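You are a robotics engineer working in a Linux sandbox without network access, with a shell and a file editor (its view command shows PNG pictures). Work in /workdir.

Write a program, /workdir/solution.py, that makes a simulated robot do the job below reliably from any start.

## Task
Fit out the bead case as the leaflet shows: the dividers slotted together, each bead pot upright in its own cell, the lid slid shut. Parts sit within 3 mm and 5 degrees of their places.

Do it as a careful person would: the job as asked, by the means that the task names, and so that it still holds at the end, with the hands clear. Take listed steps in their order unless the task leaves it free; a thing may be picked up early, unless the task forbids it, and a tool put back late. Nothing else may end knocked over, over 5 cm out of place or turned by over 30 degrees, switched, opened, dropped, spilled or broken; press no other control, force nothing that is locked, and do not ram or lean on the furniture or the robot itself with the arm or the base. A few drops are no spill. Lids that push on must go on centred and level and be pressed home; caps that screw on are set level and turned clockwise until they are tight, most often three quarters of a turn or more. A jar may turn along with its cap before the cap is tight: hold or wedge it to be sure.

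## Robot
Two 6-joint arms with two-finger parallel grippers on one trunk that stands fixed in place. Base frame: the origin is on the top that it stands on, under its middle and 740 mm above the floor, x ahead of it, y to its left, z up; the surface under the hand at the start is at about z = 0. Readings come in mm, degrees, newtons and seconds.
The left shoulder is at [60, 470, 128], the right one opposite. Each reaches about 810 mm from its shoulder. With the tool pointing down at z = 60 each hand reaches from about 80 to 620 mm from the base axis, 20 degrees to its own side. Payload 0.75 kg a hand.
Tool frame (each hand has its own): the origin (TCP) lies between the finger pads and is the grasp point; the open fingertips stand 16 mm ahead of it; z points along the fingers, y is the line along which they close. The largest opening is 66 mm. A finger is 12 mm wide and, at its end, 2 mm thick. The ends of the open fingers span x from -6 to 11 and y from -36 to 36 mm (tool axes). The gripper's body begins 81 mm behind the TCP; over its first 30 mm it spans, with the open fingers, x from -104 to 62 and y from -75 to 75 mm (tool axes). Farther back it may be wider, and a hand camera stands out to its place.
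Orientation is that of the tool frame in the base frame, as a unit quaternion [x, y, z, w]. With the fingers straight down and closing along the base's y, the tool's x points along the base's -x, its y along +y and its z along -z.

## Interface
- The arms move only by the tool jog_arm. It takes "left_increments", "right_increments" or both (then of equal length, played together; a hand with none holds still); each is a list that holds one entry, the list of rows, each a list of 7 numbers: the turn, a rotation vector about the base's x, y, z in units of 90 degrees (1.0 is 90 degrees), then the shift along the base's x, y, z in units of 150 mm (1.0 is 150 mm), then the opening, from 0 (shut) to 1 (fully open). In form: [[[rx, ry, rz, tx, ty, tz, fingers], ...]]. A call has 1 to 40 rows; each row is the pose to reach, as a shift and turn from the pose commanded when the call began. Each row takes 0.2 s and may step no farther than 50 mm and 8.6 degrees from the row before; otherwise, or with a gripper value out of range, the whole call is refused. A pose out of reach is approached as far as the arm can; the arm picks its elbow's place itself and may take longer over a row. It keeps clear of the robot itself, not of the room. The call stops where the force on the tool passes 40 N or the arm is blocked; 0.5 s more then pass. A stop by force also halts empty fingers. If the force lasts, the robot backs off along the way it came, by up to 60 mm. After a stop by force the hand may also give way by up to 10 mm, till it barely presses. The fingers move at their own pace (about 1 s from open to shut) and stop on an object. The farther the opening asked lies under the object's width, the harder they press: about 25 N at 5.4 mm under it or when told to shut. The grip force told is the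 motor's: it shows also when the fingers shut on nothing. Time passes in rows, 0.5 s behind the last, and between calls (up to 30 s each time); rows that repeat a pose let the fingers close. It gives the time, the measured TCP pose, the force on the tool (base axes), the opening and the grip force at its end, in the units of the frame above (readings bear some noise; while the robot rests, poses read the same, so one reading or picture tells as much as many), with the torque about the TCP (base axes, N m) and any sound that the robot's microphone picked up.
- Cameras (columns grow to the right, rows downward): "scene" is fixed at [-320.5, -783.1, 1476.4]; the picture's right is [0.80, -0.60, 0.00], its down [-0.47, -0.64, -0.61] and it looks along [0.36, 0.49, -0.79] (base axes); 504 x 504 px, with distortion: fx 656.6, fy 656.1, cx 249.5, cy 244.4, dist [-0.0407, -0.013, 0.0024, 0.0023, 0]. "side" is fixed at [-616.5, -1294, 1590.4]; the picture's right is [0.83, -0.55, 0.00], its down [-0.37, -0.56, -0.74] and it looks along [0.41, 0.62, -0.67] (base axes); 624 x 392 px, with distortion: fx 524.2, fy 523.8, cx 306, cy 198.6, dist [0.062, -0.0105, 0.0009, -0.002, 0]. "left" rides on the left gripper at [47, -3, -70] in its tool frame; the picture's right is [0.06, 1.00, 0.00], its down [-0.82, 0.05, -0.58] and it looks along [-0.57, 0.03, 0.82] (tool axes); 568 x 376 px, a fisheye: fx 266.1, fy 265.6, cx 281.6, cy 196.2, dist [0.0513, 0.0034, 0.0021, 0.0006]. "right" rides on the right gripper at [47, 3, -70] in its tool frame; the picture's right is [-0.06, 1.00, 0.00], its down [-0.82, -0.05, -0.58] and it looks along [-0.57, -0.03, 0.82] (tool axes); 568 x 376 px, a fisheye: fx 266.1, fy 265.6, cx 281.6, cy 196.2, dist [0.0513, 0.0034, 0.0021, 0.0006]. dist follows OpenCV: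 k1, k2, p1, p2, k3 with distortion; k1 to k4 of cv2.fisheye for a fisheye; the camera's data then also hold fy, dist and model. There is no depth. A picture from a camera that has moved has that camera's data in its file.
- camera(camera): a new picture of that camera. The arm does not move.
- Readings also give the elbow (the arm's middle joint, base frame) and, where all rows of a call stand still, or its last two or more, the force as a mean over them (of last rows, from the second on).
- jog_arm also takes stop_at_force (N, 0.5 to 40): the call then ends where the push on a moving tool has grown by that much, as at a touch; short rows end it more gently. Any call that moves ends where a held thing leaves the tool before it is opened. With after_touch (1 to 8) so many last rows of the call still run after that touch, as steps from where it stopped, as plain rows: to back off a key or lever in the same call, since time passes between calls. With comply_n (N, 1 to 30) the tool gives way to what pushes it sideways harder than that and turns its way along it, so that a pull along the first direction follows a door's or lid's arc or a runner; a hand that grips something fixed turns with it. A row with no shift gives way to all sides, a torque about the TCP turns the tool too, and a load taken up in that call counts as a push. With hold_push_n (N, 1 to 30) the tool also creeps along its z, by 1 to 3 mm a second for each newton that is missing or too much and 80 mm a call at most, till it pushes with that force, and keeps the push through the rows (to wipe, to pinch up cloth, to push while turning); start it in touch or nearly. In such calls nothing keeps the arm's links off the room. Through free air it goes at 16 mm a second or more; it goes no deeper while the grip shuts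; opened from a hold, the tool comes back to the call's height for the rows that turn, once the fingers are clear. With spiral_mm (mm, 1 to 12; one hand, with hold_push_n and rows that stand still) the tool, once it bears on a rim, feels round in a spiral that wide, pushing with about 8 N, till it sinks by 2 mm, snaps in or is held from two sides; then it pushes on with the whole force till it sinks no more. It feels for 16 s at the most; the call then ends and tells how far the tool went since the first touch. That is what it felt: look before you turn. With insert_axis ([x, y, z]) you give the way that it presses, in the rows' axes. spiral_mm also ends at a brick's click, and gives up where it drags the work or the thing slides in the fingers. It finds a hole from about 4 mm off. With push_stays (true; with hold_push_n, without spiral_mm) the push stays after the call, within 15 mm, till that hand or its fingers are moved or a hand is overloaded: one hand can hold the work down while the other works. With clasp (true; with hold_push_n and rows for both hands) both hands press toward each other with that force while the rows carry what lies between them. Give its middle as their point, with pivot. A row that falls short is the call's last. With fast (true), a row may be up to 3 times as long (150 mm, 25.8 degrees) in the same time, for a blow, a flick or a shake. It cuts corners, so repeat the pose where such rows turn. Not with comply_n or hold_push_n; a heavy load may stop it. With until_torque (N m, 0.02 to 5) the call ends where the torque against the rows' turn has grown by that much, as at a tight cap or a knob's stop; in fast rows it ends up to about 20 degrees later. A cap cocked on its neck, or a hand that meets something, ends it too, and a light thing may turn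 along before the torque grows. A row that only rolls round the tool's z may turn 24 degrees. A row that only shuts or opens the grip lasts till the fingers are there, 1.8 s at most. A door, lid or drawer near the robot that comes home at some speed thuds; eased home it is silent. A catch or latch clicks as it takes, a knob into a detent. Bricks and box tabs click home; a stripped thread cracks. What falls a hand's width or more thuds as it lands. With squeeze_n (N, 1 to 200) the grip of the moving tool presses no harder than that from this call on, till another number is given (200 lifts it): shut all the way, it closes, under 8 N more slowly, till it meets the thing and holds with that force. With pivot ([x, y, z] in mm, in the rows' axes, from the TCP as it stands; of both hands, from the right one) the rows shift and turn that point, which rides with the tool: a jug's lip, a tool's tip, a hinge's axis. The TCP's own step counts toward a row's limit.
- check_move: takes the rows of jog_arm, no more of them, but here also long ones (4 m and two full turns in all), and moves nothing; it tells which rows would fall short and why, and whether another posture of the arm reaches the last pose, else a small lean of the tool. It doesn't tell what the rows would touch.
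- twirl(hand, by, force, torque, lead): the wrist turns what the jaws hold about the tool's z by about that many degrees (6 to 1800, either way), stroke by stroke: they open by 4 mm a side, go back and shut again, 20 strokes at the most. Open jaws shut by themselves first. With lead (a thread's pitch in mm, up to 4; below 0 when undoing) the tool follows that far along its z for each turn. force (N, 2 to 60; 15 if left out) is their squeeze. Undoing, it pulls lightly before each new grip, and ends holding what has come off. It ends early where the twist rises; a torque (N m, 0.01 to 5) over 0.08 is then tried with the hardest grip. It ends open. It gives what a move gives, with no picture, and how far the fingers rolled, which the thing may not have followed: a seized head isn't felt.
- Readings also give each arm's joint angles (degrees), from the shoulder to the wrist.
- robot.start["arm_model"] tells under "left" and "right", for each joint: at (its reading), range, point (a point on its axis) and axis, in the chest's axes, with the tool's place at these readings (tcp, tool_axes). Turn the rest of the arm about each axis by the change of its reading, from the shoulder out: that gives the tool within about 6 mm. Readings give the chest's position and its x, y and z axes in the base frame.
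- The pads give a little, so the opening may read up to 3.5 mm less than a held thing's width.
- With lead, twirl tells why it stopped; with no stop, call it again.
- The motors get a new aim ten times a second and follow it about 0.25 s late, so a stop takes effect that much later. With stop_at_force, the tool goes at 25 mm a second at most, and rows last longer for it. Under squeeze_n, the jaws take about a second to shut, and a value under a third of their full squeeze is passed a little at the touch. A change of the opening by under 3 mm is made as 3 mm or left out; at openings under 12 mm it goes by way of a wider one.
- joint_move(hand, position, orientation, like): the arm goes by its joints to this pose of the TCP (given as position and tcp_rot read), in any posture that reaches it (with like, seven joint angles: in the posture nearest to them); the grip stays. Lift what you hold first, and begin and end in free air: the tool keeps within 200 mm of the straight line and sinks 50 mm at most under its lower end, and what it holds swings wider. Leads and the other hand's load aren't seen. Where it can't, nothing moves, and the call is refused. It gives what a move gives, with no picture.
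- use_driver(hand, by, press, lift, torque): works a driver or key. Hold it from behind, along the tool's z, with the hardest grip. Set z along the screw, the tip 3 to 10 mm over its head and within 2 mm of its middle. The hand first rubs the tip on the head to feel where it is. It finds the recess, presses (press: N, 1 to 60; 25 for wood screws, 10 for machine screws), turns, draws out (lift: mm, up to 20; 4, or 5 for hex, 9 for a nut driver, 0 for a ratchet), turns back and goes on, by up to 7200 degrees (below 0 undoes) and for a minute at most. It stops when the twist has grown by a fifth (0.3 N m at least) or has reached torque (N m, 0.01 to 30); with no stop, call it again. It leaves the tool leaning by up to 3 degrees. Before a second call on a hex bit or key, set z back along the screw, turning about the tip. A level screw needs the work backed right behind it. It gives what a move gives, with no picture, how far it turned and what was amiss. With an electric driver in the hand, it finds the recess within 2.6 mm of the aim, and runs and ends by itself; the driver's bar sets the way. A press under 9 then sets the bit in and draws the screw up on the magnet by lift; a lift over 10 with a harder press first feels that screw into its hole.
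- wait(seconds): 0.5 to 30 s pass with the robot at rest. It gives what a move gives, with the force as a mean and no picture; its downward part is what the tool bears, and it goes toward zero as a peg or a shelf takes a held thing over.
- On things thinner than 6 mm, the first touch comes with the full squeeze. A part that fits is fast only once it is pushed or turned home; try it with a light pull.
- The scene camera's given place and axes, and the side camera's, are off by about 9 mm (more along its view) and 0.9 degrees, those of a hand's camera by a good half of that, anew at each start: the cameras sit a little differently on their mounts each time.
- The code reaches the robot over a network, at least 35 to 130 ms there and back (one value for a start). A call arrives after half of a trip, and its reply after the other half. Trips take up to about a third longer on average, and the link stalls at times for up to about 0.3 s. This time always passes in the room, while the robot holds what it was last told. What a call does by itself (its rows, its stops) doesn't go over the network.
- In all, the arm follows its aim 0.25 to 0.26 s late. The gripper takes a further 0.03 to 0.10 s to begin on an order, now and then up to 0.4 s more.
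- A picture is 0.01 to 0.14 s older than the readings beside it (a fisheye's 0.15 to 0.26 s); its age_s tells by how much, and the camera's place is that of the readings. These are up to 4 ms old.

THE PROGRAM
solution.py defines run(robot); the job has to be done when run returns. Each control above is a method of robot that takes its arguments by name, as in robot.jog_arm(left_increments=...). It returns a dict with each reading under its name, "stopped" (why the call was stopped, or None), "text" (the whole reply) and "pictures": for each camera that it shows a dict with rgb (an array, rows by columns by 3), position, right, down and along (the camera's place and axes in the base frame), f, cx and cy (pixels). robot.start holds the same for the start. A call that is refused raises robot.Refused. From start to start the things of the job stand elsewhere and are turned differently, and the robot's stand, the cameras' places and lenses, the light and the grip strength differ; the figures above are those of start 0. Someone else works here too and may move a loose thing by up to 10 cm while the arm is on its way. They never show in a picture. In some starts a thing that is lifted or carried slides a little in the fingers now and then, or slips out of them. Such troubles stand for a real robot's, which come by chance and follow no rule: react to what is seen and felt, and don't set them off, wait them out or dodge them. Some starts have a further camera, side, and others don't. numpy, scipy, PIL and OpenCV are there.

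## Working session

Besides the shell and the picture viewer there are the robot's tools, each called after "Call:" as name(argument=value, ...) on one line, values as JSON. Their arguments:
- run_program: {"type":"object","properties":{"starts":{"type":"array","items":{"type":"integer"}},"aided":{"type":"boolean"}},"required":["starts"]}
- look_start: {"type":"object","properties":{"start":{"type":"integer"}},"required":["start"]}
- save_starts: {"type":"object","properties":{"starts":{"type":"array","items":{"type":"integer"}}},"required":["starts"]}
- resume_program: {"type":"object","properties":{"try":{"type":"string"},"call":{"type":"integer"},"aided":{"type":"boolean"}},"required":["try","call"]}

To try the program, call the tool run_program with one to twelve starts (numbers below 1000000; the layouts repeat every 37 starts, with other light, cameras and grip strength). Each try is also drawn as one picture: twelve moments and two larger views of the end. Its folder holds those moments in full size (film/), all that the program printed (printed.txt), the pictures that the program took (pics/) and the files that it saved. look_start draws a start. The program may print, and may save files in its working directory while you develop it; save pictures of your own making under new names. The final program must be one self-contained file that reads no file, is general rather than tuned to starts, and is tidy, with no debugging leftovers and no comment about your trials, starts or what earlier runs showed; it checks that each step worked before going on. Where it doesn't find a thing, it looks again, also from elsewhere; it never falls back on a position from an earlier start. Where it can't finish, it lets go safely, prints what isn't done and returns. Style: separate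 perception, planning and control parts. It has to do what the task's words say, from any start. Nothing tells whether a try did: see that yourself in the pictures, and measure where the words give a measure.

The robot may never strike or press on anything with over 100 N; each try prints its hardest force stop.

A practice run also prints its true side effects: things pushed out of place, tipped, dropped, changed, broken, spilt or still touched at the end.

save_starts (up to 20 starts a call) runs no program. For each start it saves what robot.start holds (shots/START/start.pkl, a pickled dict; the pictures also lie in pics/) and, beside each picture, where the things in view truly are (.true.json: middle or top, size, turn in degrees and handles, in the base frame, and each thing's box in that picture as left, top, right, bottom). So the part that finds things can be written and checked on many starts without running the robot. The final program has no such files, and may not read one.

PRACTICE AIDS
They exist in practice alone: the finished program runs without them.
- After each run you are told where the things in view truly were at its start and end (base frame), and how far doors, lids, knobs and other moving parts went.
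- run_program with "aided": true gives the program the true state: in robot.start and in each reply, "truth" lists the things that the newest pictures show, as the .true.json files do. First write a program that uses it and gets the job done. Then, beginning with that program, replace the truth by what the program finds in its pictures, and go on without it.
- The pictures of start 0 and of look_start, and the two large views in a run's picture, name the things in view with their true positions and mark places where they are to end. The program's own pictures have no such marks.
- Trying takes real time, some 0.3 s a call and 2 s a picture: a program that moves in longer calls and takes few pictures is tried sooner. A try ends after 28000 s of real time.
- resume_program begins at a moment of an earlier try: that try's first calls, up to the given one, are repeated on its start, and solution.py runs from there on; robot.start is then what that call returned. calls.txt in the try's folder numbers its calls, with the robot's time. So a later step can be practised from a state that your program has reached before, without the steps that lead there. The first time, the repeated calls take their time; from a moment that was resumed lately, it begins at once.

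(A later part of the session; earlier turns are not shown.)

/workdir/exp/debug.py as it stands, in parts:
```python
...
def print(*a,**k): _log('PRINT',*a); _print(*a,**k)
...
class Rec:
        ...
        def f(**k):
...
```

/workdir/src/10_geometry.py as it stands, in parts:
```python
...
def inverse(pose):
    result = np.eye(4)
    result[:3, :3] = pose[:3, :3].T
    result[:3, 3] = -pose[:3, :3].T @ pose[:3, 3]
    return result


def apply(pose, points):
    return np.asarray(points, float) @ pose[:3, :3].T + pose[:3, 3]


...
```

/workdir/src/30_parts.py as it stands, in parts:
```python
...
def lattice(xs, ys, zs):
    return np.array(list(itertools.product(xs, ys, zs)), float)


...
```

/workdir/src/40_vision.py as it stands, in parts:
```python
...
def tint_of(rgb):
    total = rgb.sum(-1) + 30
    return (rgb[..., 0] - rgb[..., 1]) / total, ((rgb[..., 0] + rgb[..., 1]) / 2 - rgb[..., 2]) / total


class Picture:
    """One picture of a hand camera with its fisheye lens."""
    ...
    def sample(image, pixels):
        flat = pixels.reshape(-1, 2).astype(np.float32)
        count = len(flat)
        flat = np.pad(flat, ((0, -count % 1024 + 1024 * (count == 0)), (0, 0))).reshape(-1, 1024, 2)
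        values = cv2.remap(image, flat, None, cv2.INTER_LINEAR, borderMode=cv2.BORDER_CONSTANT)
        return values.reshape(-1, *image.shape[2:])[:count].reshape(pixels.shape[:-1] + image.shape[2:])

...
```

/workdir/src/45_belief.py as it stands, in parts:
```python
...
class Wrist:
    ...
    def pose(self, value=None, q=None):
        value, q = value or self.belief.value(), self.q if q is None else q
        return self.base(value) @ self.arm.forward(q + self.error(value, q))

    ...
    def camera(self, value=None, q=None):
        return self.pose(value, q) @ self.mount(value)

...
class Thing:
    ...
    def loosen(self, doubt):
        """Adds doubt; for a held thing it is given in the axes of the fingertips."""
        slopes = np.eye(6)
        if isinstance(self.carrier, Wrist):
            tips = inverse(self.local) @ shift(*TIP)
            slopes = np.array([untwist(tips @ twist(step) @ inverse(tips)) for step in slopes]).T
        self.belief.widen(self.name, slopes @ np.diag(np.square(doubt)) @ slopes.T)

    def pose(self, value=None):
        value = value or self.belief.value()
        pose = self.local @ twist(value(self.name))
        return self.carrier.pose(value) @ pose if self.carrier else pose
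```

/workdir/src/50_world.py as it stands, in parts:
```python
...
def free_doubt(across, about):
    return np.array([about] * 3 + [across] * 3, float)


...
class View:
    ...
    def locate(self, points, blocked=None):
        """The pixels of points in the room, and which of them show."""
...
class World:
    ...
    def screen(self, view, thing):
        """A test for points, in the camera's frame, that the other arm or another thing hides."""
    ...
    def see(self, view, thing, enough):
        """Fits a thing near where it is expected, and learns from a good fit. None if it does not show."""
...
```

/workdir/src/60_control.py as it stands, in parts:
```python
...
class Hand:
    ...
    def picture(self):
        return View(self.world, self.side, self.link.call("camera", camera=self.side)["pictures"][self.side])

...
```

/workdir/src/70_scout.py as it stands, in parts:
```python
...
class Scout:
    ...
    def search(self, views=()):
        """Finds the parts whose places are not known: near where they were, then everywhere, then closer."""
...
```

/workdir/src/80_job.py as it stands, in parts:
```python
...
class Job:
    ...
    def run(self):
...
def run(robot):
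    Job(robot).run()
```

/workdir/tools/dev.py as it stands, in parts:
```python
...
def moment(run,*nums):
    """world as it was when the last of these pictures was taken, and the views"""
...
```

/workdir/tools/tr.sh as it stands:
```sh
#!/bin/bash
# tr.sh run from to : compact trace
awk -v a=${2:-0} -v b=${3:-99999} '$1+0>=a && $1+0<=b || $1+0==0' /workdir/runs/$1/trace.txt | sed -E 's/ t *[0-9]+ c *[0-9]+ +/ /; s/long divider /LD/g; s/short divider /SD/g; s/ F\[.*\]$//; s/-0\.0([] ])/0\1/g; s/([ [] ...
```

View /workdir/view/a.png

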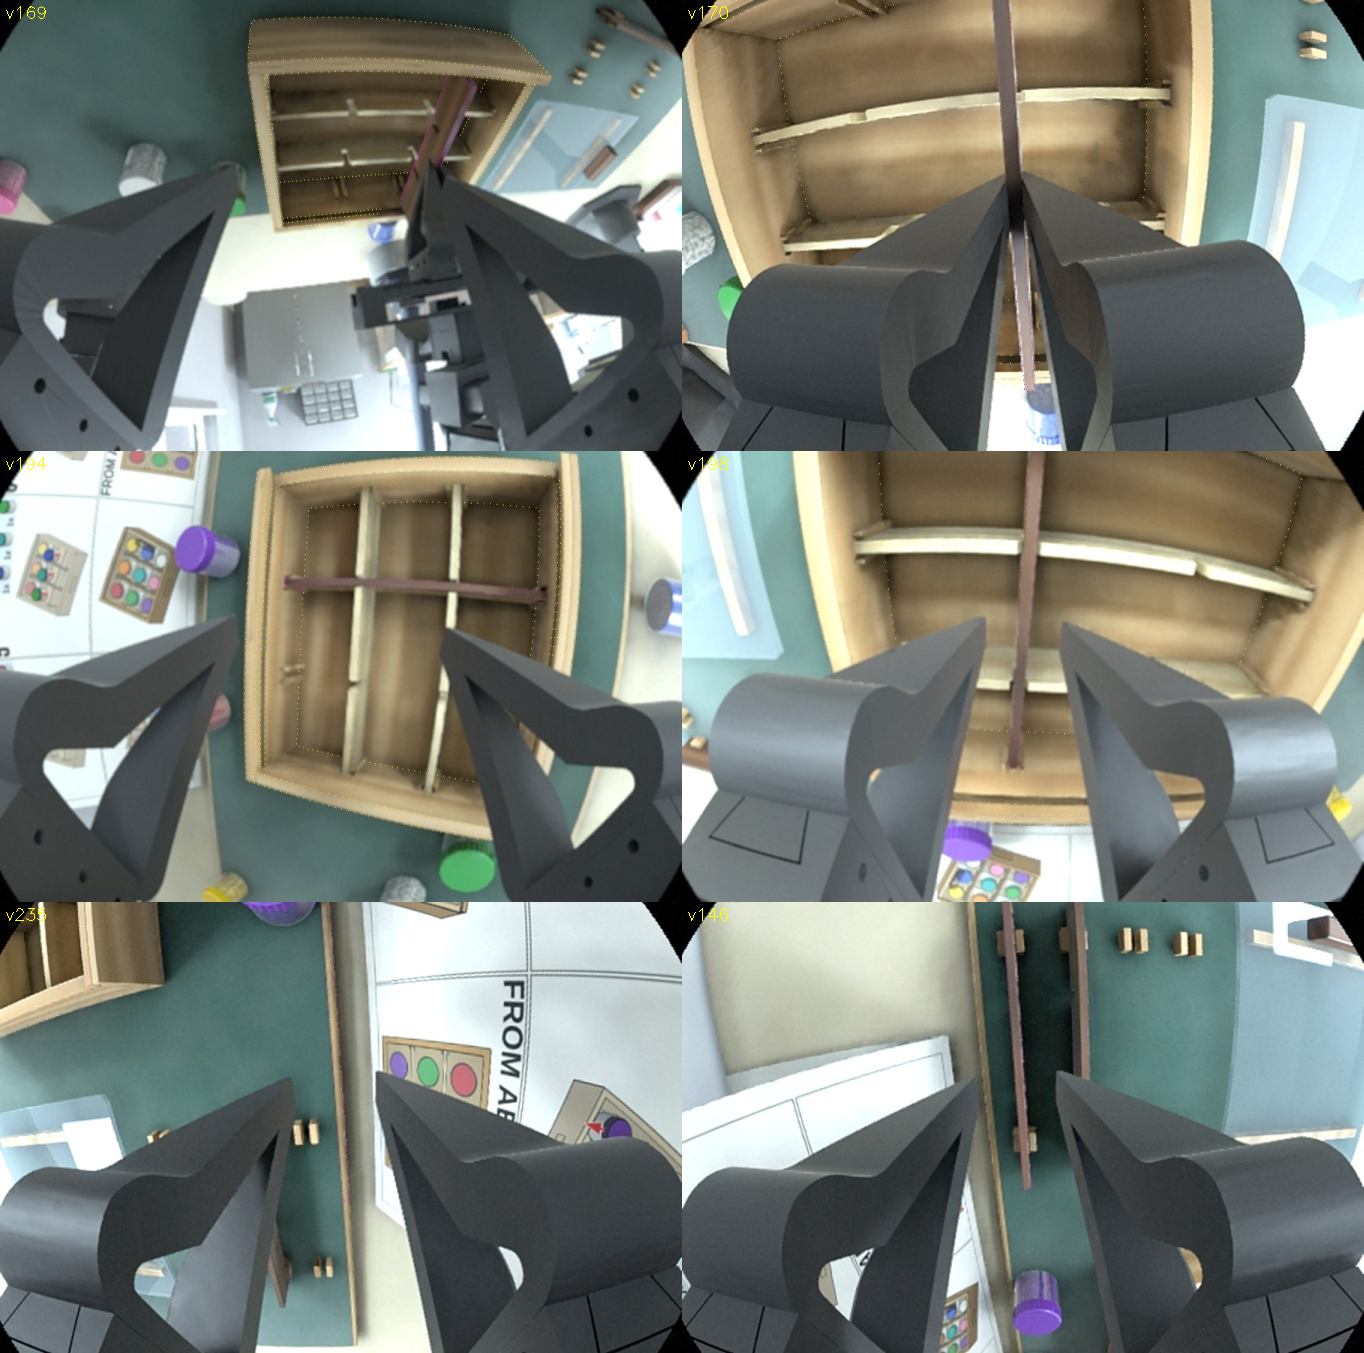

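```bash
cd /workdir && export OMP_NUM_THREADS=1 && cat > tools/t_dark.py <<'E'
exec(open('/workdir/tools/dev.py').read())
import re
from multiprocessing import Pool
def one(run):
    out=[]; lines=[l for l in open(run+'/trace.txt') if re.search(r'see (short divider|lid|long divider)',l)]
    for l in lines[::3]:
        n=int(l.split()[0]); name=re.search(r'see (short divider \d|long divider \d|lid)',l).group(1)
        for k in (n,n-1):
            if not glob.glob(run+'/m%03d.pkl'%k): continue
            w,V=moment(run,k); v=V[0]; t=[p for p in w.parts if p.name==name][0]
            if t.local is None: continue
            w.see(v,w.case,.45); t.loosen(free_doubt(1,.5)); f=w.see(v,t,.2)
            if not f: continue
            eye=apply(inverse(t.pose()),v.camera()[:3,3]); ys=np.linspace(-70,70,29)
            sets={'top':lattice([0],ys,[14]),'side':lattice([2*np.sign(eye[0])],ys,[-5,5]) if abs(eye[0])>40 else None,'by':lattice([-6*np.sign(eye[0])],ys,[14])} if 'div' in name else {'top':lattice(np.linspace(-22,22,12),[-75],[22.3])}
            for kind,P in sets.items():
                if P is None: continue
                px,seen=v.locate(apply(t.pose(),P),w.screen(v,t))
                if seen.sum()>6:
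                    c=np.median(Picture.sample(v.picture.rgb,px[seen]),0); out.append((name.split()[0],kind,int(run.split('start')[1]),*tint_of(c),c.mean(),f.quality,abs(inverse(w.case.pose())@t.pose())[1,3]<100))
    return out
if __name__=='__main__':
    R=sum(Pool(2).map(one,sorted(glob.glob('runs/022_*'))),[]); pickle.dump(R,open('view/dark.pkl','wb'))
    for nm,kind in (('short','top'),('short','side'),('short','by'),('long','top'),('long','side'),('long','by')):
        for inc in (0,1):
            A=np.array([r[3:7] for r in R if r[:2]==(nm,kind) and r[7]==inc])
            if len(A): print(nm,kind,'case' if inc else 'rack',len(A),*[np.percentile(A[:,k],[3,25,50,75,97]).round(3 if k<2 else 0 if k==2 else 2).tolist() for k in range(4)])
E
time python3 tools/t_dark.py
```

```text
short top rack 21 [0.049, 0.064, 0.068, 0.073, 0.094] [0.057, 0.066, 0.072, 0.092, 0.12] [52.0, 57.0, 62.0, 70.0, 122.0] [0.43, 0.57, 0.65, 0.7, 0.77]
short top case 124 [0.026, 0.054, 0.072, 0.084, 0.102] [0.021, 0.053, 0.078, 0.09, 0.113] [36.0, 47.0, 55.0, 63.0, 84.0] [0.23, 0.34, 0.41, 0.48, 0.58]
short side case 63 [0.076, 0.096, 0.105, 0.112, 0.12] [0.106, 0.119, 0.132, 0.141, 0.157] [16.0, 25.0, 29.0, 40.0, 57.0] [0.23, 0.32, 0.38, 0.45, 0.61]
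short by rack 21 [-0.108, -0.1, -0.085, -0.075, 0.019] [-0.034, -0.024, -0.003, 0.008, 0.059] [9.0, 14.0, 23.0, 45.0, 76.0] [0.43, 0.57, 0.65, 0.7, 0.77]
short by case 124 [-0.024, 0.053, 0.072, 0.082, 0.109] [-0.013, 0.101, 0.13, 0.142, 0.163] [23.0, 44.0, 64.0, 79.0, 136.0] [0.23, 0.34, 0.41, 0.48, 0.58]
long top rack 10 [0.011, 0.019, 0.024, 0.026, 0.028] [0.063, 0.075, 0.078, 0.082, 0.088] [139.0, 142.0, 161.0, 168.0, 196.0] [0.63, 0.72, 0.77, 0.82, 0.89]
long top case 119 [0.01, 0.017, 0.023, 0.028, 0.039] [0.049, 0.069, 0.075, 0.083, 0.098] [94.0, 112.0, 132.0, 148.0, 181.0] [0.37, 0.57, 0.64, 0.74, 0.87]
long side case 59 [0.022, 0.031, 0.041, 0.053, 0.088] [0.081, 0.091, 0.104, 0.119, 0.159] [38.0, 66.0, 95.0, 142.0, 178.0] [0.37, 0.53, 0.62, 0.74, 0.86]
long by rack 10 [-0.08, -0.069, -0.065, -0.061, -0.053] [-0.001, 0.015, 0.028, 0.042, 0.047] [8.0, 9.0, 11.0, 16.0, 23.0] [0.63, 0.72, 0.77, 0.82, 0.89]
long by case 119 [0.002, 0.059, 0.073, 0.086, 0.115] [0.024, 0.109, 0.128, 0.146, 0.188] [28.0, 48.0, 72.0, 94.0, 213.0] [0.37, 0.57, 0.64, 0.74, 0.87]
real	1m30.931s
user	2m24.164s
sys	0m1.969s
```

```bash
cd /workdir && for x in "4 orange" "25 yellow" "34 red"; do set -- $x; grep "see $2" runs/022_start$1/trace.txt | tail -13 | sed -n '1,4p;$p' | sed -E 's/ t *[0-9]+ c *[0-9]+ +/ /'; echo; done; ctx(){ L=$(grep -n "$2" runs/$1/trace.txt | head -1 | cut -d: -f1); tools/tr.sh $1 | sed -n "$((L-$3)),$((L+$4))p"; echo; }; ctx 022_start4 PRINT 8 10; ctx 022_start3 PRINT 9 9;  ctx 022_start16 "PRINT.*red" 7 9; grep -h STOPPED runs/022_*/trace.txt; grep -h SOUND runs/022_*/trace.txt
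```

```text
262 see orange pot 0.59 l0.59,l0.60 [-167.7 207.8 8.8] ax[-0.0 -0.2] TRUE[-167 209 8] yaw171 tilt0
265 see orange pot 0.51 l0.51,l0.52 [-167.8 207.9 8.8] ax[-0.1 -0.2] TRUE[-167 209 8] yaw171 tilt0
270 see orange pot 0.61 l0.61,l0.64 [51.1 0.1 88.3] ax[0.5 0.7] TRUE[52 1 88] yaw231 tilt0
272 see orange pot 0.62 l0.62,l0.61 [51.7 1.9 54.9] ax[0.2 -0.2] TRUE[52 2 55] yaw231 tilt1
316 see orange pot 0.36 r0.36,r0.42 [52.0 0.6 25.1] ax[0.1 0.1] TRUE[52 1 25] yaw231 tilt0

363 see yellow pot 0.73 l0.73 [51.7 -59.1 51.8] ax[0.0 0.0] TRUE[52 -59 51] yaw-70 tilt0
367 see yellow pot 0.70 l0.70,l0.74 [51.6 -59.3 29.8] ax[0.0 -0.1] TRUE[52 -59 29] yaw-70 tilt0
374 see yellow pot 0.69 l0.69,l0.73 [52.1 -61.5 26.1] ax[0.1 0.5] TRUE[52 -62 25] yaw-70 tilt0
377 see yellow pot 0.78 l0.78 [51.7 -62.1 25.2] ax[-0.0 0.0] TRUE[52 -62 25] yaw-70 tilt0
480 see yellow pot 0.33 r0.33,r0.36 [52.0 -61.0 25.3] ax[-0.0 0.0] TRUE[53 -61 25] yaw-69 tilt0

244 see red pot 0.70 l0.70,l0.71 [51.5 59.3 53.3] ax[0.2 0.2] TRUE[51 59 53] yaw155 tilt1
248 see red pot 0.64 l0.64,l0.70 [51.4 60.3 30.8] ax[-0.1 0.2] TRUE[51 60 30] yaw155 tilt1
256 see red pot 0.66 l0.66,l0.66 [51.6 60.0 25.6] ax[-0.2 -0.1] TRUE[51 60 25] yaw155 tilt1
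259 see red pot 0.72 l0.72 [51.1 59.7 25.2] ax[0.0 0.0] TRUE[51 60 25] yaw155 tilt0
604 see red pot 0.36 l0.36,l0.38 [50.8 59.8 24.5] ax[0.3 -0.1] TRUE[51 60 25] yaw155 tilt0

282 slide l to[361 -9 128] miss[1.1 0.3] gap45.8
283 see orange pot 0.58 l0.58,l0.58 [51.8 0.6 25.2] ax[0 0.0] TRUE[52 1 25] yaw231 tilt0
283 === FIT yellow pot
284 travel l at[514 237 112] q[23 17 95 18 43 -5] gap65.7
285 adopt yellow pot 0.47 2 [226.7 219.9 5.7] ax[57.1 3.8]
285 cap 3.8
285 ROUTE yellow pot left grip[-0.97 0.00 0.26] take(c0.63 gap43 room3.3) to[463 321 30] lean90 leave(c0.10 gap46 room12.4)
287 travel l at[529 211 105] q[33 29 73 -13 65 -140] gap42.6
288 PRINT Trying the yellow pot again: something has been moved
290 travel l at[333 432 280] q[8 -16 96 0 99 8] gap65.7
292 travel r at[326 -62 124] q[66 24 79 -24 76 -113] gap65.9
293 see red pot 0.69 r0.69,r0.68 [51.6 59.8 25.2] ax[0.1 0] TRUE[52 60 25] yaw58 tilt0
293 see orange pot 0.61 r0.61,r0.61 [52.0 0.5 25.1] ax[0 0.0] TRUE[52 1 25] yaw231 tilt0
295 travel r at[333 -431 280] q[8 -16 97 -0 99 8] gap65.9
297 travel l at[483 221 213] q[27 19 69 10 83 -167] gap65.7
300 travel l at[470 285 189] q[22 24 64 5 101 100] gap65.7
301 adopt yellow pot 0.52 27 [292.0 221.2 6.5] ax[57.1 -4.8]
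303 travel l at[566 249 118] q[35 28 79 -38 57 -164] gap65.7
304 adopt yellow pot 0.42 2 [291.7 221.3 6.3] ax[57.0 -5.8]

396 ROUTE blue pot left grip[0.71 0.00 -0.71] take(c0.12 gap58 room13.2) to[304 -72 37] lean0 leave(c0.55 gap41 room2.0)
397 travel l at[427 357 106] q[0 21 95 33 89 53] gap58.1
398 see blue pot 0.44 l0.44,l0.47 [110.3 346.8 16.8] ax[27.4 50.3] TRUE[110 347 18] yaw240 tilt90
399 slide l to[428 355 66] miss[0.9 -1.7] gap58.1
400 see blue pot 0.38 l0.38,l0.40 [110.0 346.9 16.9] ax[28.0 50.0] TRUE[110 347 18] yaw240 tilt90
401 slide l to[428 355 38] miss[1.4 0.7] gap58.1
402 slide l to[428 355 38] miss[0.8 -0.8] gap58.1
403 fingers 0 -> 34.6
404 STOPPED stopped in row 8 (left hand): the held thing left the tool; the commanded pose is now the measured one
405 PRINT Trying the blue pot again: the blue pot is not in the fingers
406 fingers 14 -> 14.1
408 travel l at[330 427 280] q[8 -16 97 0 99 8] gap66.1
410 travel r at[338 -3 137] q[56 48 31 10 104 -139] gap66.1
411 see red pot 0.52 r0.52,r0.53 [51.6 58.5 25.0] ax[0 0] TRUE[52 59 25] yaw190 tilt0
411 see orange pot 0.54 r0.42,r0.54 [53.5 0.6 25.3] ax[0 0] TRUE[53 0 25] yaw-29 tilt0
411 see yellow pot 0.46 r0.46,r0.49 [52.4 -60.9 25.1] ax[0 0] TRUE[53 -61 25] yaw158 tilt0
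411 see green pot 0.52 r0.52,r0.55 [-0.3 59.4 24.6] ax[0 0] TRUE[0 60 25] yaw66 tilt0
411 see teal pot 0.68 r0.59,r0.68 [0.9 0.2 25.3] ax[0 0] TRUE[0 0 25] yaw125 tilt0
413 travel r at[328 -437 279] q[8 -16 97 0 99 8] gap66.1

604 slide l to[353 145 79] miss[1.8 -0.7] gap42.8
605 slide l to[353 145 79] miss[0.6 -0.4] gap42.8
606 see red pot 0.62 l0.62,l0.62 [51.9 59.8 24.7] ax[0 -0.1] TRUE[52 60 25] yaw179 tilt0
607 slide l to[353 145 64] miss[1.2 -0.5] gap42.8
608 slide l to[353 145 64] miss[0.7 0.3] gap42.8
609 fingers 0 -> 34.9
610 STOPPED stopped in row 7 (left hand): the held thing left the tool; the commanded pose is now the measured one
611 PRINT Trying the red pot again: the red pot is not in the fingers
612 fingers 14 -> 14.1
615 travel l at[323 45 141] q[58 38 50 -0 101 144] gap65.9
616 see orange pot 0.62 l0.53,l0.62 [51.8 0 25.6] ax[0 -0.1] TRUE[52 0 25] yaw109 tilt0
616 see yellow pot 0.63 l0.63,l0.66 [52.0 -60.0 25.0] ax[0.1 0] TRUE[52 -60 25] yaw246 tilt0
616 see green pot 0.74 l0.74 [-0.3 59.2 24.8] ax[0.1 0] TRUE[0 59 25] yaw178 tilt0
616 see teal pot 0.67 l0.67,l0.66 [-0.8 -0.4 25.0] ax[-0.1 0] TRUE[-1 0 25] yaw25 tilt0
616 see blue pot 0.72 l0.72,l0.71 [0.5 -61.1 24.8] ax[0 -0.1] TRUE[0 -62 25] yaw146 tilt0
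616 see purple pot 0.67 l0.67,l0.66 [-51.7 59.5 25.1] ax[0 0.1] TRUE[-52 60 25] yaw58 tilt0
616 see pink pot 0.28 l0.28,l0.31 [-52.9 0.5 25.5] ax[0 0] TRUE[-54 0 25] yaw-56 tilt0

610 t1474 c339  STOPPED stopped in row 7 (left hand): the held thing left the tool; the commanded pose is now the measured one
404 t 953 c221  STOPPED stopped in row 8 (left hand): the held thing left the tool; the commanded pose is now the measured one
```

```bash
cd /workdir && ls && wc -l src/*.py && cat src/00_head.py src/10_geometry.py src/20_arm.py src/30_parts.py
```

```text
__pycache__
exp
pics
runs
shots
solution.py
src
start0
tools
view
    17 src/00_head.py
    74 src/10_geometry.py
    83 src/20_arm.py
   251 src/30_parts.py
   192 src/40_vision.py
   162 src/45_belief.py
   329 src/50_world.py
   303 src/55_planner.py
   193 src/60_control.py
   188 src/70_scout.py
   269 src/80_job.py
  2061 total
"""Fit out the bead case: slot the dividers in, set the nine pots, slide the lid shut.

Parts of this file: geometry, models, perception, planning, control, the job.
Lengths are in mm and angles in degrees. Poses are 4 x 4 matrices in a world frame
that is level with the table and lies close to the robot's base frame.
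"""
import copy
import functools
import heapq
import itertools
import math
from dataclasses import dataclass

import cv2
import numpy as np
from scipy.spatial import cKDTree
from scipy.spatial.transform import Rotation
# ======================================================================================
# Geometry
# ======================================================================================


class Trouble(Exception):
    """A step did not go as planned."""


def shift(x=0.0, y=0.0, z=0.0):
    pose = np.eye(4)
    pose[:3, 3] = x, y, z
    return pose


def twist(v):
    """The pose for a rotation vector v[:3] and a shift v[3:]."""
    pose = shift(*v[3:])
    pose[:3, :3] = cv2.Rodrigues(np.radians(np.array(v[:3], float)))[0]
    return pose


def untwist(pose):
    r = pose[:3, :3]
    sine = np.array([r[2, 1] - r[1, 2], r[0, 2] - r[2, 0], r[1, 0] - r[0, 1]]) / 2
    size, cosine = math.sqrt(sine @ sine), (r.trace() - 1) / 2
    if cosine < -0.9:
        return np.r_[Rotation.from_matrix(r).as_rotvec(degrees=True), pose[:3, 3]]
    scale = math.atan2(size, cosine) / size if size > 1e-9 else 1.0
    return np.concatenate([np.degrees(sine * scale), pose[:3, 3]])


def turn(x=0.0, y=0.0, z=0.0):
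    return twist((x, y, z, 0, 0, 0))


def inverse(pose):
    result = np.eye(4)
    result[:3, :3] = pose[:3, :3].T
    result[:3, 3] = -pose[:3, :3].T @ pose[:3, 3]
    return result


def apply(pose, points):
    return np.asarray(points, float) @ pose[:3, :3].T + pose[:3, 3]


def unit(v):
    return v / (np.linalg.norm(v, axis=-1, keepdims=True) + 1e-12)


def between(a, b, share):
    """The pose that lies a share of the straight way from a to b."""
    return a @ twist(untwist(inverse(a) @ b) * share)


def apart(a, b):
    """Distance and angle between two poses."""
    v = untwist(inverse(a) @ b)
    return float(np.linalg.norm(v[3:])), float(np.linalg.norm(v[:3]))


def heading(pose):
    return math.degrees(math.atan2(pose[1, 0], pose[0, 0]))


def lean(pose):
    """The angle between a pose's z axis and the vertical."""
    return math.degrees(math.acos(np.clip(pose[2, 2], -1, 1)))


def downward(yaw=0.0, pitch=0.0, roll=0.0):
    """A tool that points down; at yaw 0 it closes along y and its camera looks along +x."""
    return turn(z=yaw) @ turn(y=180 + pitch) @ turn(x=roll)
# ======================================================================================
# Models: the arm
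# ======================================================================================

JOINTS = [0, 1, 3, 4, 5, 6]
UPPER_ARM = (59.55, 300.0)
FOREARM = 300.0
WRIST_TO_TCP = 199.75
FULL_GAP = 66.0


def about_y(angle):
    c, s = math.cos(angle), math.sin(angle)
    return np.array([[c, 0, s], [0, 1, 0], [-s, 0, c]])


def about_z(angle):
    c, s = math.cos(angle), math.sin(angle)
    return np.array([[c, -s, 0], [s, c, 0], [0, 0, 1]])


class Arm:
    """Nominal kinematics of one arm, in the base frame."""

    def __init__(self, side, start):
        self.side, model = side, start["arm_model"][side]
        self.shoulder = np.add(model["point"][1], start["chest position"])
        self.limits = np.array(model["range"])[JOINTS]
        self.sign = math.copysign(1, model["axis"][0][2])

    def links(self, q):
        """Elbow, wrist, the forearm's rotation and the tool's pose."""
        a = np.radians(q)
        upper = about_z(self.sign * a[0]) @ about_y(a[1])
        fore = upper @ about_y(a[2])
        elbow = self.shoulder + upper @ (UPPER_ARM[0], 0, UPPER_ARM[1])
        wrist = elbow + FOREARM * fore[:, 2]
        tool = np.eye(4)
        tool[:3, :3] = fore @ about_z(self.sign * a[3]) @ about_y(a[4]) @ about_z(self.sign * a[5])
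        tool[:3, 3] = wrist + WRIST_TO_TCP * tool[:3, 2]
        return elbow, wrist, fore, tool

    def forward(self, q):
        return self.links(q)[3]

    def joints(self, reply):
        """The joint angles of a reply, refined by its finer reading of the tool's position."""
        q = np.array(reply[self.side + "_joint angles"])[JOINTS]
        here = self.forward(q)[:3, 3]
        slopes = np.array([self.forward(q + d)[:3, 3] - here for d in np.eye(6) * 0.01]).T / 0.01
        return q + slopes.T @ np.linalg.solve(slopes @ slopes.T + 4 * np.eye(3), reply[self.side + "_position"] - here)

    def solve(self, tool):
        """Joint angles with the elbow up and the wrist unflipped; None if out of reach."""
        x, y, z = tool[:3, 3] - WRIST_TO_TCP * tool[:3, 2] - self.shoulder
        upper, kink = math.hypot(*UPPER_ARM), math.atan2(*UPPER_ARM)
        cosine = (x * x + y * y + z * z - upper ** 2 - FOREARM ** 2) / (2 * upper * FOREARM)
        if abs(cosine) >= 1:
            return None
        bend, swing = math.acos(cosine), math.atan2(y, x)
        lift = (math.atan2(math.hypot(x, y), z) - kink
                - math.atan2(FOREARM * math.sin(bend), upper + FOREARM * cosine))
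        m = (about_z(swing) @ about_y(lift + bend + kink)).T @ tool[:3, :3]
        return np.degrees([self.sign * swing, lift, bend + kink,
                           self.sign * math.atan2(m[1, 2], m[0, 2]),
                           math.acos(np.clip(m[2, 2], -1, 1)),
                           self.sign * math.atan2(m[2, 1], -m[2, 0])])

    def foot_room(self, q):
        """How far the hand is from the arm's own foot."""
        return math.dist(apply(self.forward(q), (0, 0, -40)), (*self.shoulder[:2], 10))

    def loads(self, q):
        """Rough moments of the arm's own weight about its joints, in N m."""
        elbow, wrist, fore, tool = self.links(q)
        hand = wrist + 90 * tool[:3, 2]
        out = about_z(math.radians(self.sign * q[0]))[:, 0]
        bend_axis = (fore @ about_z(math.radians(self.sign * q[3])))[:, 1]
        at_wrist = np.array([wrist[1] - hand[1], hand[0] - wrist[0], 0]) * 9
        at_elbow = (9 * (hand - elbow) + 4 * (wrist - elbow)) @ out
        at_shoulder = at_elbow + 21 * (elbow - self.shoulder) @ out
        return np.array([0, at_shoulder, at_elbow, self.sign * at_wrist @ fore[:, 2],
                         at_wrist @ bend_axis, 0]) / 1000
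# ======================================================================================
# Models: the parts, each in its own frame with z up
# ======================================================================================

TIP = np.array([2.6, 0.0, 15.7])
HAND_BODY = [(-45, 24, -75, 75, -125, -81), (24, 62, -24, 24, -111, -58), (-108, -45, -28, 28, -150, -100),
             (-28, 28, -42, 42, -215, -125)]


def loop(corners):
    return list(zip(corners, corners[1:] + corners[:1]))


def frame(x0, x1, y0, y1, z):
    return loop([(x0, y0, z), (x1, y0, z), (x1, y1, z), (x0, y1, z)])


def outline(x0, x1, y0, y1, z0, z1):
    posts = [((x, y, z0), (x, y, z1)) for x in (x0, x1) for y in (y0, y1)]
    return frame(x0, x1, y0, y1, z0) + frame(x0, x1, y0, y1, z1) + posts


def lattice(xs, ys, zs):
    return np.array(list(itertools.product(xs, ys, zs)), float)


def circle(count):
    angles = np.arange(count) * 2 * math.pi / count
    return np.c_[np.cos(angles), np.sin(angles), 0 * angles]


def hidden(points, eye, boxes, skin=0.3):
    """Which points lie behind one of the boxes (x0, x1, y0, y1, z0, z1), seen from eye."""
    if not len(boxes):
        return np.zeros(len(points), bool)
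    rays = points - eye
    rays = np.where(np.abs(rays) < 1e-6, 1e-6, rays)[:, None]
    a, b = (boxes[:, 0::2] + skin - eye) / rays, (boxes[:, 1::2] - skin - eye) / rays
    enter, leave = np.minimum(a, b).max(2), np.maximum(a, b).min(2)
    return ((enter < leave) & (leave > 0) & (enter < 0.999)).any(1)


class Solid:
    """Opaque and clear boxes; their corners are rounded about the z axis."""

    def __init__(self, boxes, rounding=0.0, clear=()):
        self.boxes = np.array(boxes, float).reshape(-1, 6)
        self.solid, self.rounding = np.array([*boxes, *clear], float).reshape(-1, 6), rounding
        low, high = self.solid[:, 0::2].min(0, initial=0), self.solid[:, 1::2].max(0, initial=0)
        self.middle, self.radius = (low + high) / 2, np.linalg.norm(high - low) / 2
        self.slim = bool(high[0] - low[0] < 10)

    def hides(self, points, eye, margin):
        return hidden(points, eye, self.boxes, -margin)


def post(radius, low, high):
    return Solid([(-radius, radius, -radius, radius, low, high)], radius)


class Solids:
    """Placed solids, ready for measuring distances to them."""

    def __init__(self, placed):
        prisms = [(inverse(pose @ shift(*(box[0::2] + box[1::2]) / 2))[:3], (box[1::2] - box[0::2]) / 2, solid.rounding)
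                  for pose, solid in placed for box in solid.solid]
        self.frames, self.halves, self.roundings = map(np.array, zip(*prisms))

    def distances(self, points, which=slice(None)):
        frames, roundings = self.frames[which], self.roundings[which, None]
        beyond = np.abs(frames[:, :, :3] @ points.T + frames[:, :, 3:]) - self.halves[which, :, None]
        x, y, z = beyond[:, 0] + roundings, beyond[:, 1] + roundings, beyond[:, 2]
        flat = np.hypot(np.maximum(x, 0), np.maximum(y, 0)) + np.minimum(np.maximum(x, y), 0) - roundings
        return np.hypot(np.maximum(flat, 0), np.maximum(z, 0)) + np.minimum(np.maximum(flat, z), 0)

    def gap(self, points, most=60.0):
        """The least distance of the points to a solid; below zero inside one."""
        middle = points.mean(0)
        near = self.distances(middle[None])[:, 0] < most + np.linalg.norm(points - middle, axis=1).max()
        return float(self.distances(points, near).min(initial=most))


class Shape(Solid):
    """A solid with straight edges to look for, and points inside and around it."""

    def __init__(self, edges, boxes, inside=(), around=(), step=3.0, clear=()):
        super().__init__(boxes, clear=clear)
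        self.inside, self.around = np.reshape(inside, (-1, 3)), np.reshape(around, (-1, 3))
        points, tangents, groups = [], [], []
        for group, (a, b) in enumerate(np.reshape(edges, (-1, 2, 3))):
            count = max(1, round(np.linalg.norm(b - a) / step))
            points += [a + (b - a) * (k + 0.5) / count for k in range(count)]
            tangents += [unit(b - a)] * count
            groups += [group] * count
        self.points, self.tangents, self.groups = map(np.array, (points, tangents, groups))
        self.skin, self.least = self.points[::4], max(20, len(points) // 16)

    def contour(self, eye):
        seen = ~hidden(self.points, eye, self.boxes)
        return self.points[seen], self.tangents[seen], self.groups[seen]

    @staticmethod
    def painted(points):
        return np.ones(len(points), bool)


class PotShape(Solid):
    """A round pot with a slightly wider cap; the origin is its middle, z points to the cap."""
    HALF, CAP, BODY, NECK = 19.6, 17.45, 16.5, 10.2

    def __init__(self):
        super().__init__([(-18, 18, -18, 18, -20, 20)], 18.0)
        self.inside = lattice((-8, 0, 8), (-8, 0, 8), (0, 10))
        self.around, self.least = 38 * circle(16), 24
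        self.skin = np.concatenate([18 * circle(12) + (0, 0, z) for z in (-20, 0, 20)])

    def contour(self, eye):
        out = circle(48)
        along, up = np.cross((0, 0, 1), out), np.array([0.0, 0.0, 1.0])
        points, tangents, groups = [], [], []
        rims = ((self.CAP, self.HALF, eye[2] > self.HALF), (self.CAP, self.NECK, False),
                (self.BODY, -self.HALF, eye[2] < -self.HALF))
        for k, (radius, z, face_shows) in enumerate(rims):
            seen = (out @ eye > radius) | face_shows
            points += list(out[seen] * radius + up * z)
            tangents += list(along[seen])
            groups += list(4 * k + np.flatnonzero(seen) // 12)
        distance, bearing = math.hypot(*eye[:2]), math.atan2(eye[1], eye[0])
        walls = ((self.CAP, self.NECK, self.HALF), (self.BODY, -self.HALF, self.NECK))
        for k, ((radius, low, high), side) in enumerate(itertools.product(walls, (-1, 1))):
            if distance > 1.5 * radius:
                a = bearing + side * math.acos(radius / distance)
                heights = np.arange(low + 1.5, high, 2.5)
                points += [(radius * math.cos(a), radius * math.sin(a), z) for z in heights]
                tangents += [up] * len(heights)
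                groups += [12 + k] * len(heights)
        points, tangents, groups = map(np.array, (points, tangents, groups))
        seen = ~self.pierces(points, eye, self.CAP - 0.2, self.NECK + 0.2, self.HALF - 0.2)
        return points[seen], tangents[seen], groups[seen]

    def painted(self, points):
        """Only the cap has the pot's colour; the body is clear."""
        return points[:, 2] >= self.NECK

    def hides(self, points, eye, margin):
        return (self.pierces(points, eye, self.CAP + margin, self.NECK - margin, self.HALF + margin)
                | self.pierces(points, eye, self.BODY + margin, -self.HALF - margin, self.NECK))

    @staticmethod
    def pierces(points, eye, radius, low, high):
        rays = points - eye
        rise = np.where(np.abs(rays[:, 2]) < 1e-6, 1e-6, rays[:, 2])
        a, b = (low - eye[2]) / rise, (high - eye[2]) / rise
        enter, leave = np.maximum(np.minimum(a, b), 0), np.minimum(np.maximum(a, b), 0.999)
        nearest = np.clip(-rays[:, :2] @ eye[:2] / ((rays[:, :2] ** 2).sum(1) + 1e-9), enter, leave)
        return (enter < leave) & (np.linalg.norm(eye[:2] + nearest[:, None] * rays[:, :2], axis=1) < radius)


def case_shape(x_out=84.0, y_out=96.0, x_in=76.0, y_in=88.0, top=58.0, sill=48.0, lip=52.8, floor=5.2):
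    """The origin is the middle of the underside; the lid enters over the sill at -y."""
    edges = [((x_out, -y_out, top), (x_out, y_out, top)), ((x_out, y_out, top), (-x_out, y_out, top)),
             ((-x_out, y_out, top), (-x_out, -y_out, top)), ((x_in, y_in, top), (-x_in, y_in, top))]
    edges += [((-x_in, y, sill), (x_in, y, sill)) for y in (-y_out, -y_in)]
    edges += frame(-x_out, x_out, -y_out, y_out, 0) + frame(-x_in, x_in, -y_in, y_in, floor)
    boxes = [(-x_out, x_out, -y_out, y_out, 0, floor), (-x_out, x_out, y_in, y_out, 0, top),
             (-x_out, x_out, -y_out, -y_in, 0, sill)]
    for s in (-1, 1):
        edges += [((s * x_in, 10 - y_out, z), (s * x_in, y_in, z)) for z in (top, lip, sill)]
        edges += [((s * x_out, y, 0), (s * x_out, y, top)) for y in (-y_out, y_out)]
        wall, cheek = sorted((s * x_in, s * x_out)), sorted((s * (x_in + 4), s * x_out))
        boxes += [(*wall, -y_out, y_out, 0, sill), (*cheek, -y_out, y_out, 0, top),
                  (*wall, 3 - y_out, y_out, lip, top)]
    span = np.linspace(-1, 1, 7)
    inside = [*lattice((-80, 80), span * 90, (55,)), *lattice(span * 78, (-92,), (45,)),
              *lattice(span * 78, (92,), (55,)), *lattice((-50, 0, 50), (-60, 0, 60), (6,))]
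    return Shape(edges, boxes, inside, step=4.0)


def divider_shape(length, notches=(), thick=2.0, high=14.0, notch=4.5):
    """A strip along y about its middle; notches are where its upper edge is cut."""
    half = length / 2
    stops = [-half, *[y + s * notch for y in notches for s in (-1, 1)], half]
    edges = [((-thick, y, high), (thick, y, high)) for y in (-half, half)]
    for x in (-thick, thick):
        edges += [((x, a, high), (x, b, high)) for a, b in zip(stops[::2], stops[1::2])]
        edges += [((x, y, 2 - high), (x, y, high)) for y in (-half, half)]
        edges += [((x, 2 - half, -high), (x, half - 2, -high))]
    inside = lattice((0,), np.linspace(3 - half, half - 3, 14), (4, 12))
    around = [*lattice((0,), (-half - 12, -half - 6, half + 6, half + 12), (12,)),
              *lattice((-14, 14), (-half / 2, half / 2), (12,))]
    return Shape(edges, [(-thick, thick, -half, half, -high, high)], inside, around, step=2.5)


def lid_shape(wide=79.4, long=92.0, thick=3.2, reach=27.0, back=-81.6, front=-68.4, top=22.3):
    """The origin is the middle of the underside; the handle is at the -y end."""
    handle = (-reach, reach, back, front, thick, top)
    inside = lattice(np.linspace(-22, 22, 7), (back + 3, front - 3), (top - 2,))
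    around = [*lattice((-38, -33, 33, 38), (-75,), (top - 2,)), *lattice((-20, 0, 20), (-100, -45), (top - 2,))]
    return Shape(outline(*handle) + frame(-wide, wide, -long, long, thick), [handle], inside, around, 2.5,
                 [(-wide, wide, -long, long, 0, thick)])


def board_shape(wide=160.0, long=400.0, rim=5.0):
    """The origin is the middle of the top."""
    edges = frame(rim - wide, wide - rim, rim - long, long - rim, 0)
    xs, ys = np.linspace(-140, 140, 6), np.linspace(-380, 380, 14)
    inside = [*lattice((-148, 148), ys, (0,)), *lattice(xs, (-388, 388), (0,))]
    around = [*lattice((-170, 170), ys, (0,)), *lattice(xs, (-410, 410), (0,))]
    return Shape(edges, [(rim - wide, wide - rim, rim - long, long - rim, -0.7, 0)], inside, around, step=8.0)


def fingers_shape(gap):
    """The sharp edges of both fingers, in the tool's frame."""
    edges = []
    for s in (-1, 1):
        near, far = (7.6, s * gap / 2, 15.7), (-2.4, s * gap / 2, 15.7)
        edges += [(near, far), (far, (-27.8, s * (gap / 2 + 7.07), -54.0)),
                  ((7.6, s * (gap / 2 + 1.4), 15.7), (13.4, s * (gap / 2 + 15.1), -14.1))]
    return Shape(edges, [], step=1.5)


def hand_solid(gap):
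    """The fingers, the gripper's body and its camera, in the tool's frame."""
    boxes = list(HAND_BODY)
    for s in (-1, 1):
        for low, high, thick, x0, x1 in ((6, 16, 6, -6, 9.5), (-8, 6, 12.5, -11, 12.5),
                                         (-26, -8, 21, -18, 17), (-81, -26, 48, -38, 20)):
            boxes.append((x0, x1, *sorted((s * gap / 2, s * (gap / 2 + thick))), low, high))
    return Solid(boxes)


@functools.cache
def hand_skin(gap):
    """Points on the fingers and points on the gripper's body, in the tool's frame."""
    fingers = []
    for depth in (0, 3, 6, *range(8, 31, 2), 33, 37, 42, 48, 55, 63, 72, 84):
        inner, outer = 0.1 * depth, min(1.4 + 0.46 * depth + 0.6 * max(depth - 42, 0), 46)
        xs = np.linspace(-2.4 - 0.364 * depth, min(7.6 + 0.194 * depth, 20), 4)
        for across, y in ((xs, gap / 2 + outer), (xs[::3], gap / 2 + inner)):
            fingers += list(lattice(across, (-y, y), [TIP[2] - depth]))
    body = [lattice(*(np.linspace(a, b, round((b - a) / 24) + 1) for a, b in np.reshape(box, (3, 2)))) for box in HAND_BODY]
    return np.array(fingers), np.concatenate(body)


def limb(a, b):
    """A pose at a whose z axis points to b."""
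    along = unit(b - a)
    side = unit(np.cross((0.01, 0, 1), along))
    pose = shift(*a)
    pose[:3, :3] = np.c_[side, np.cross(along, side), along]
    return pose
```

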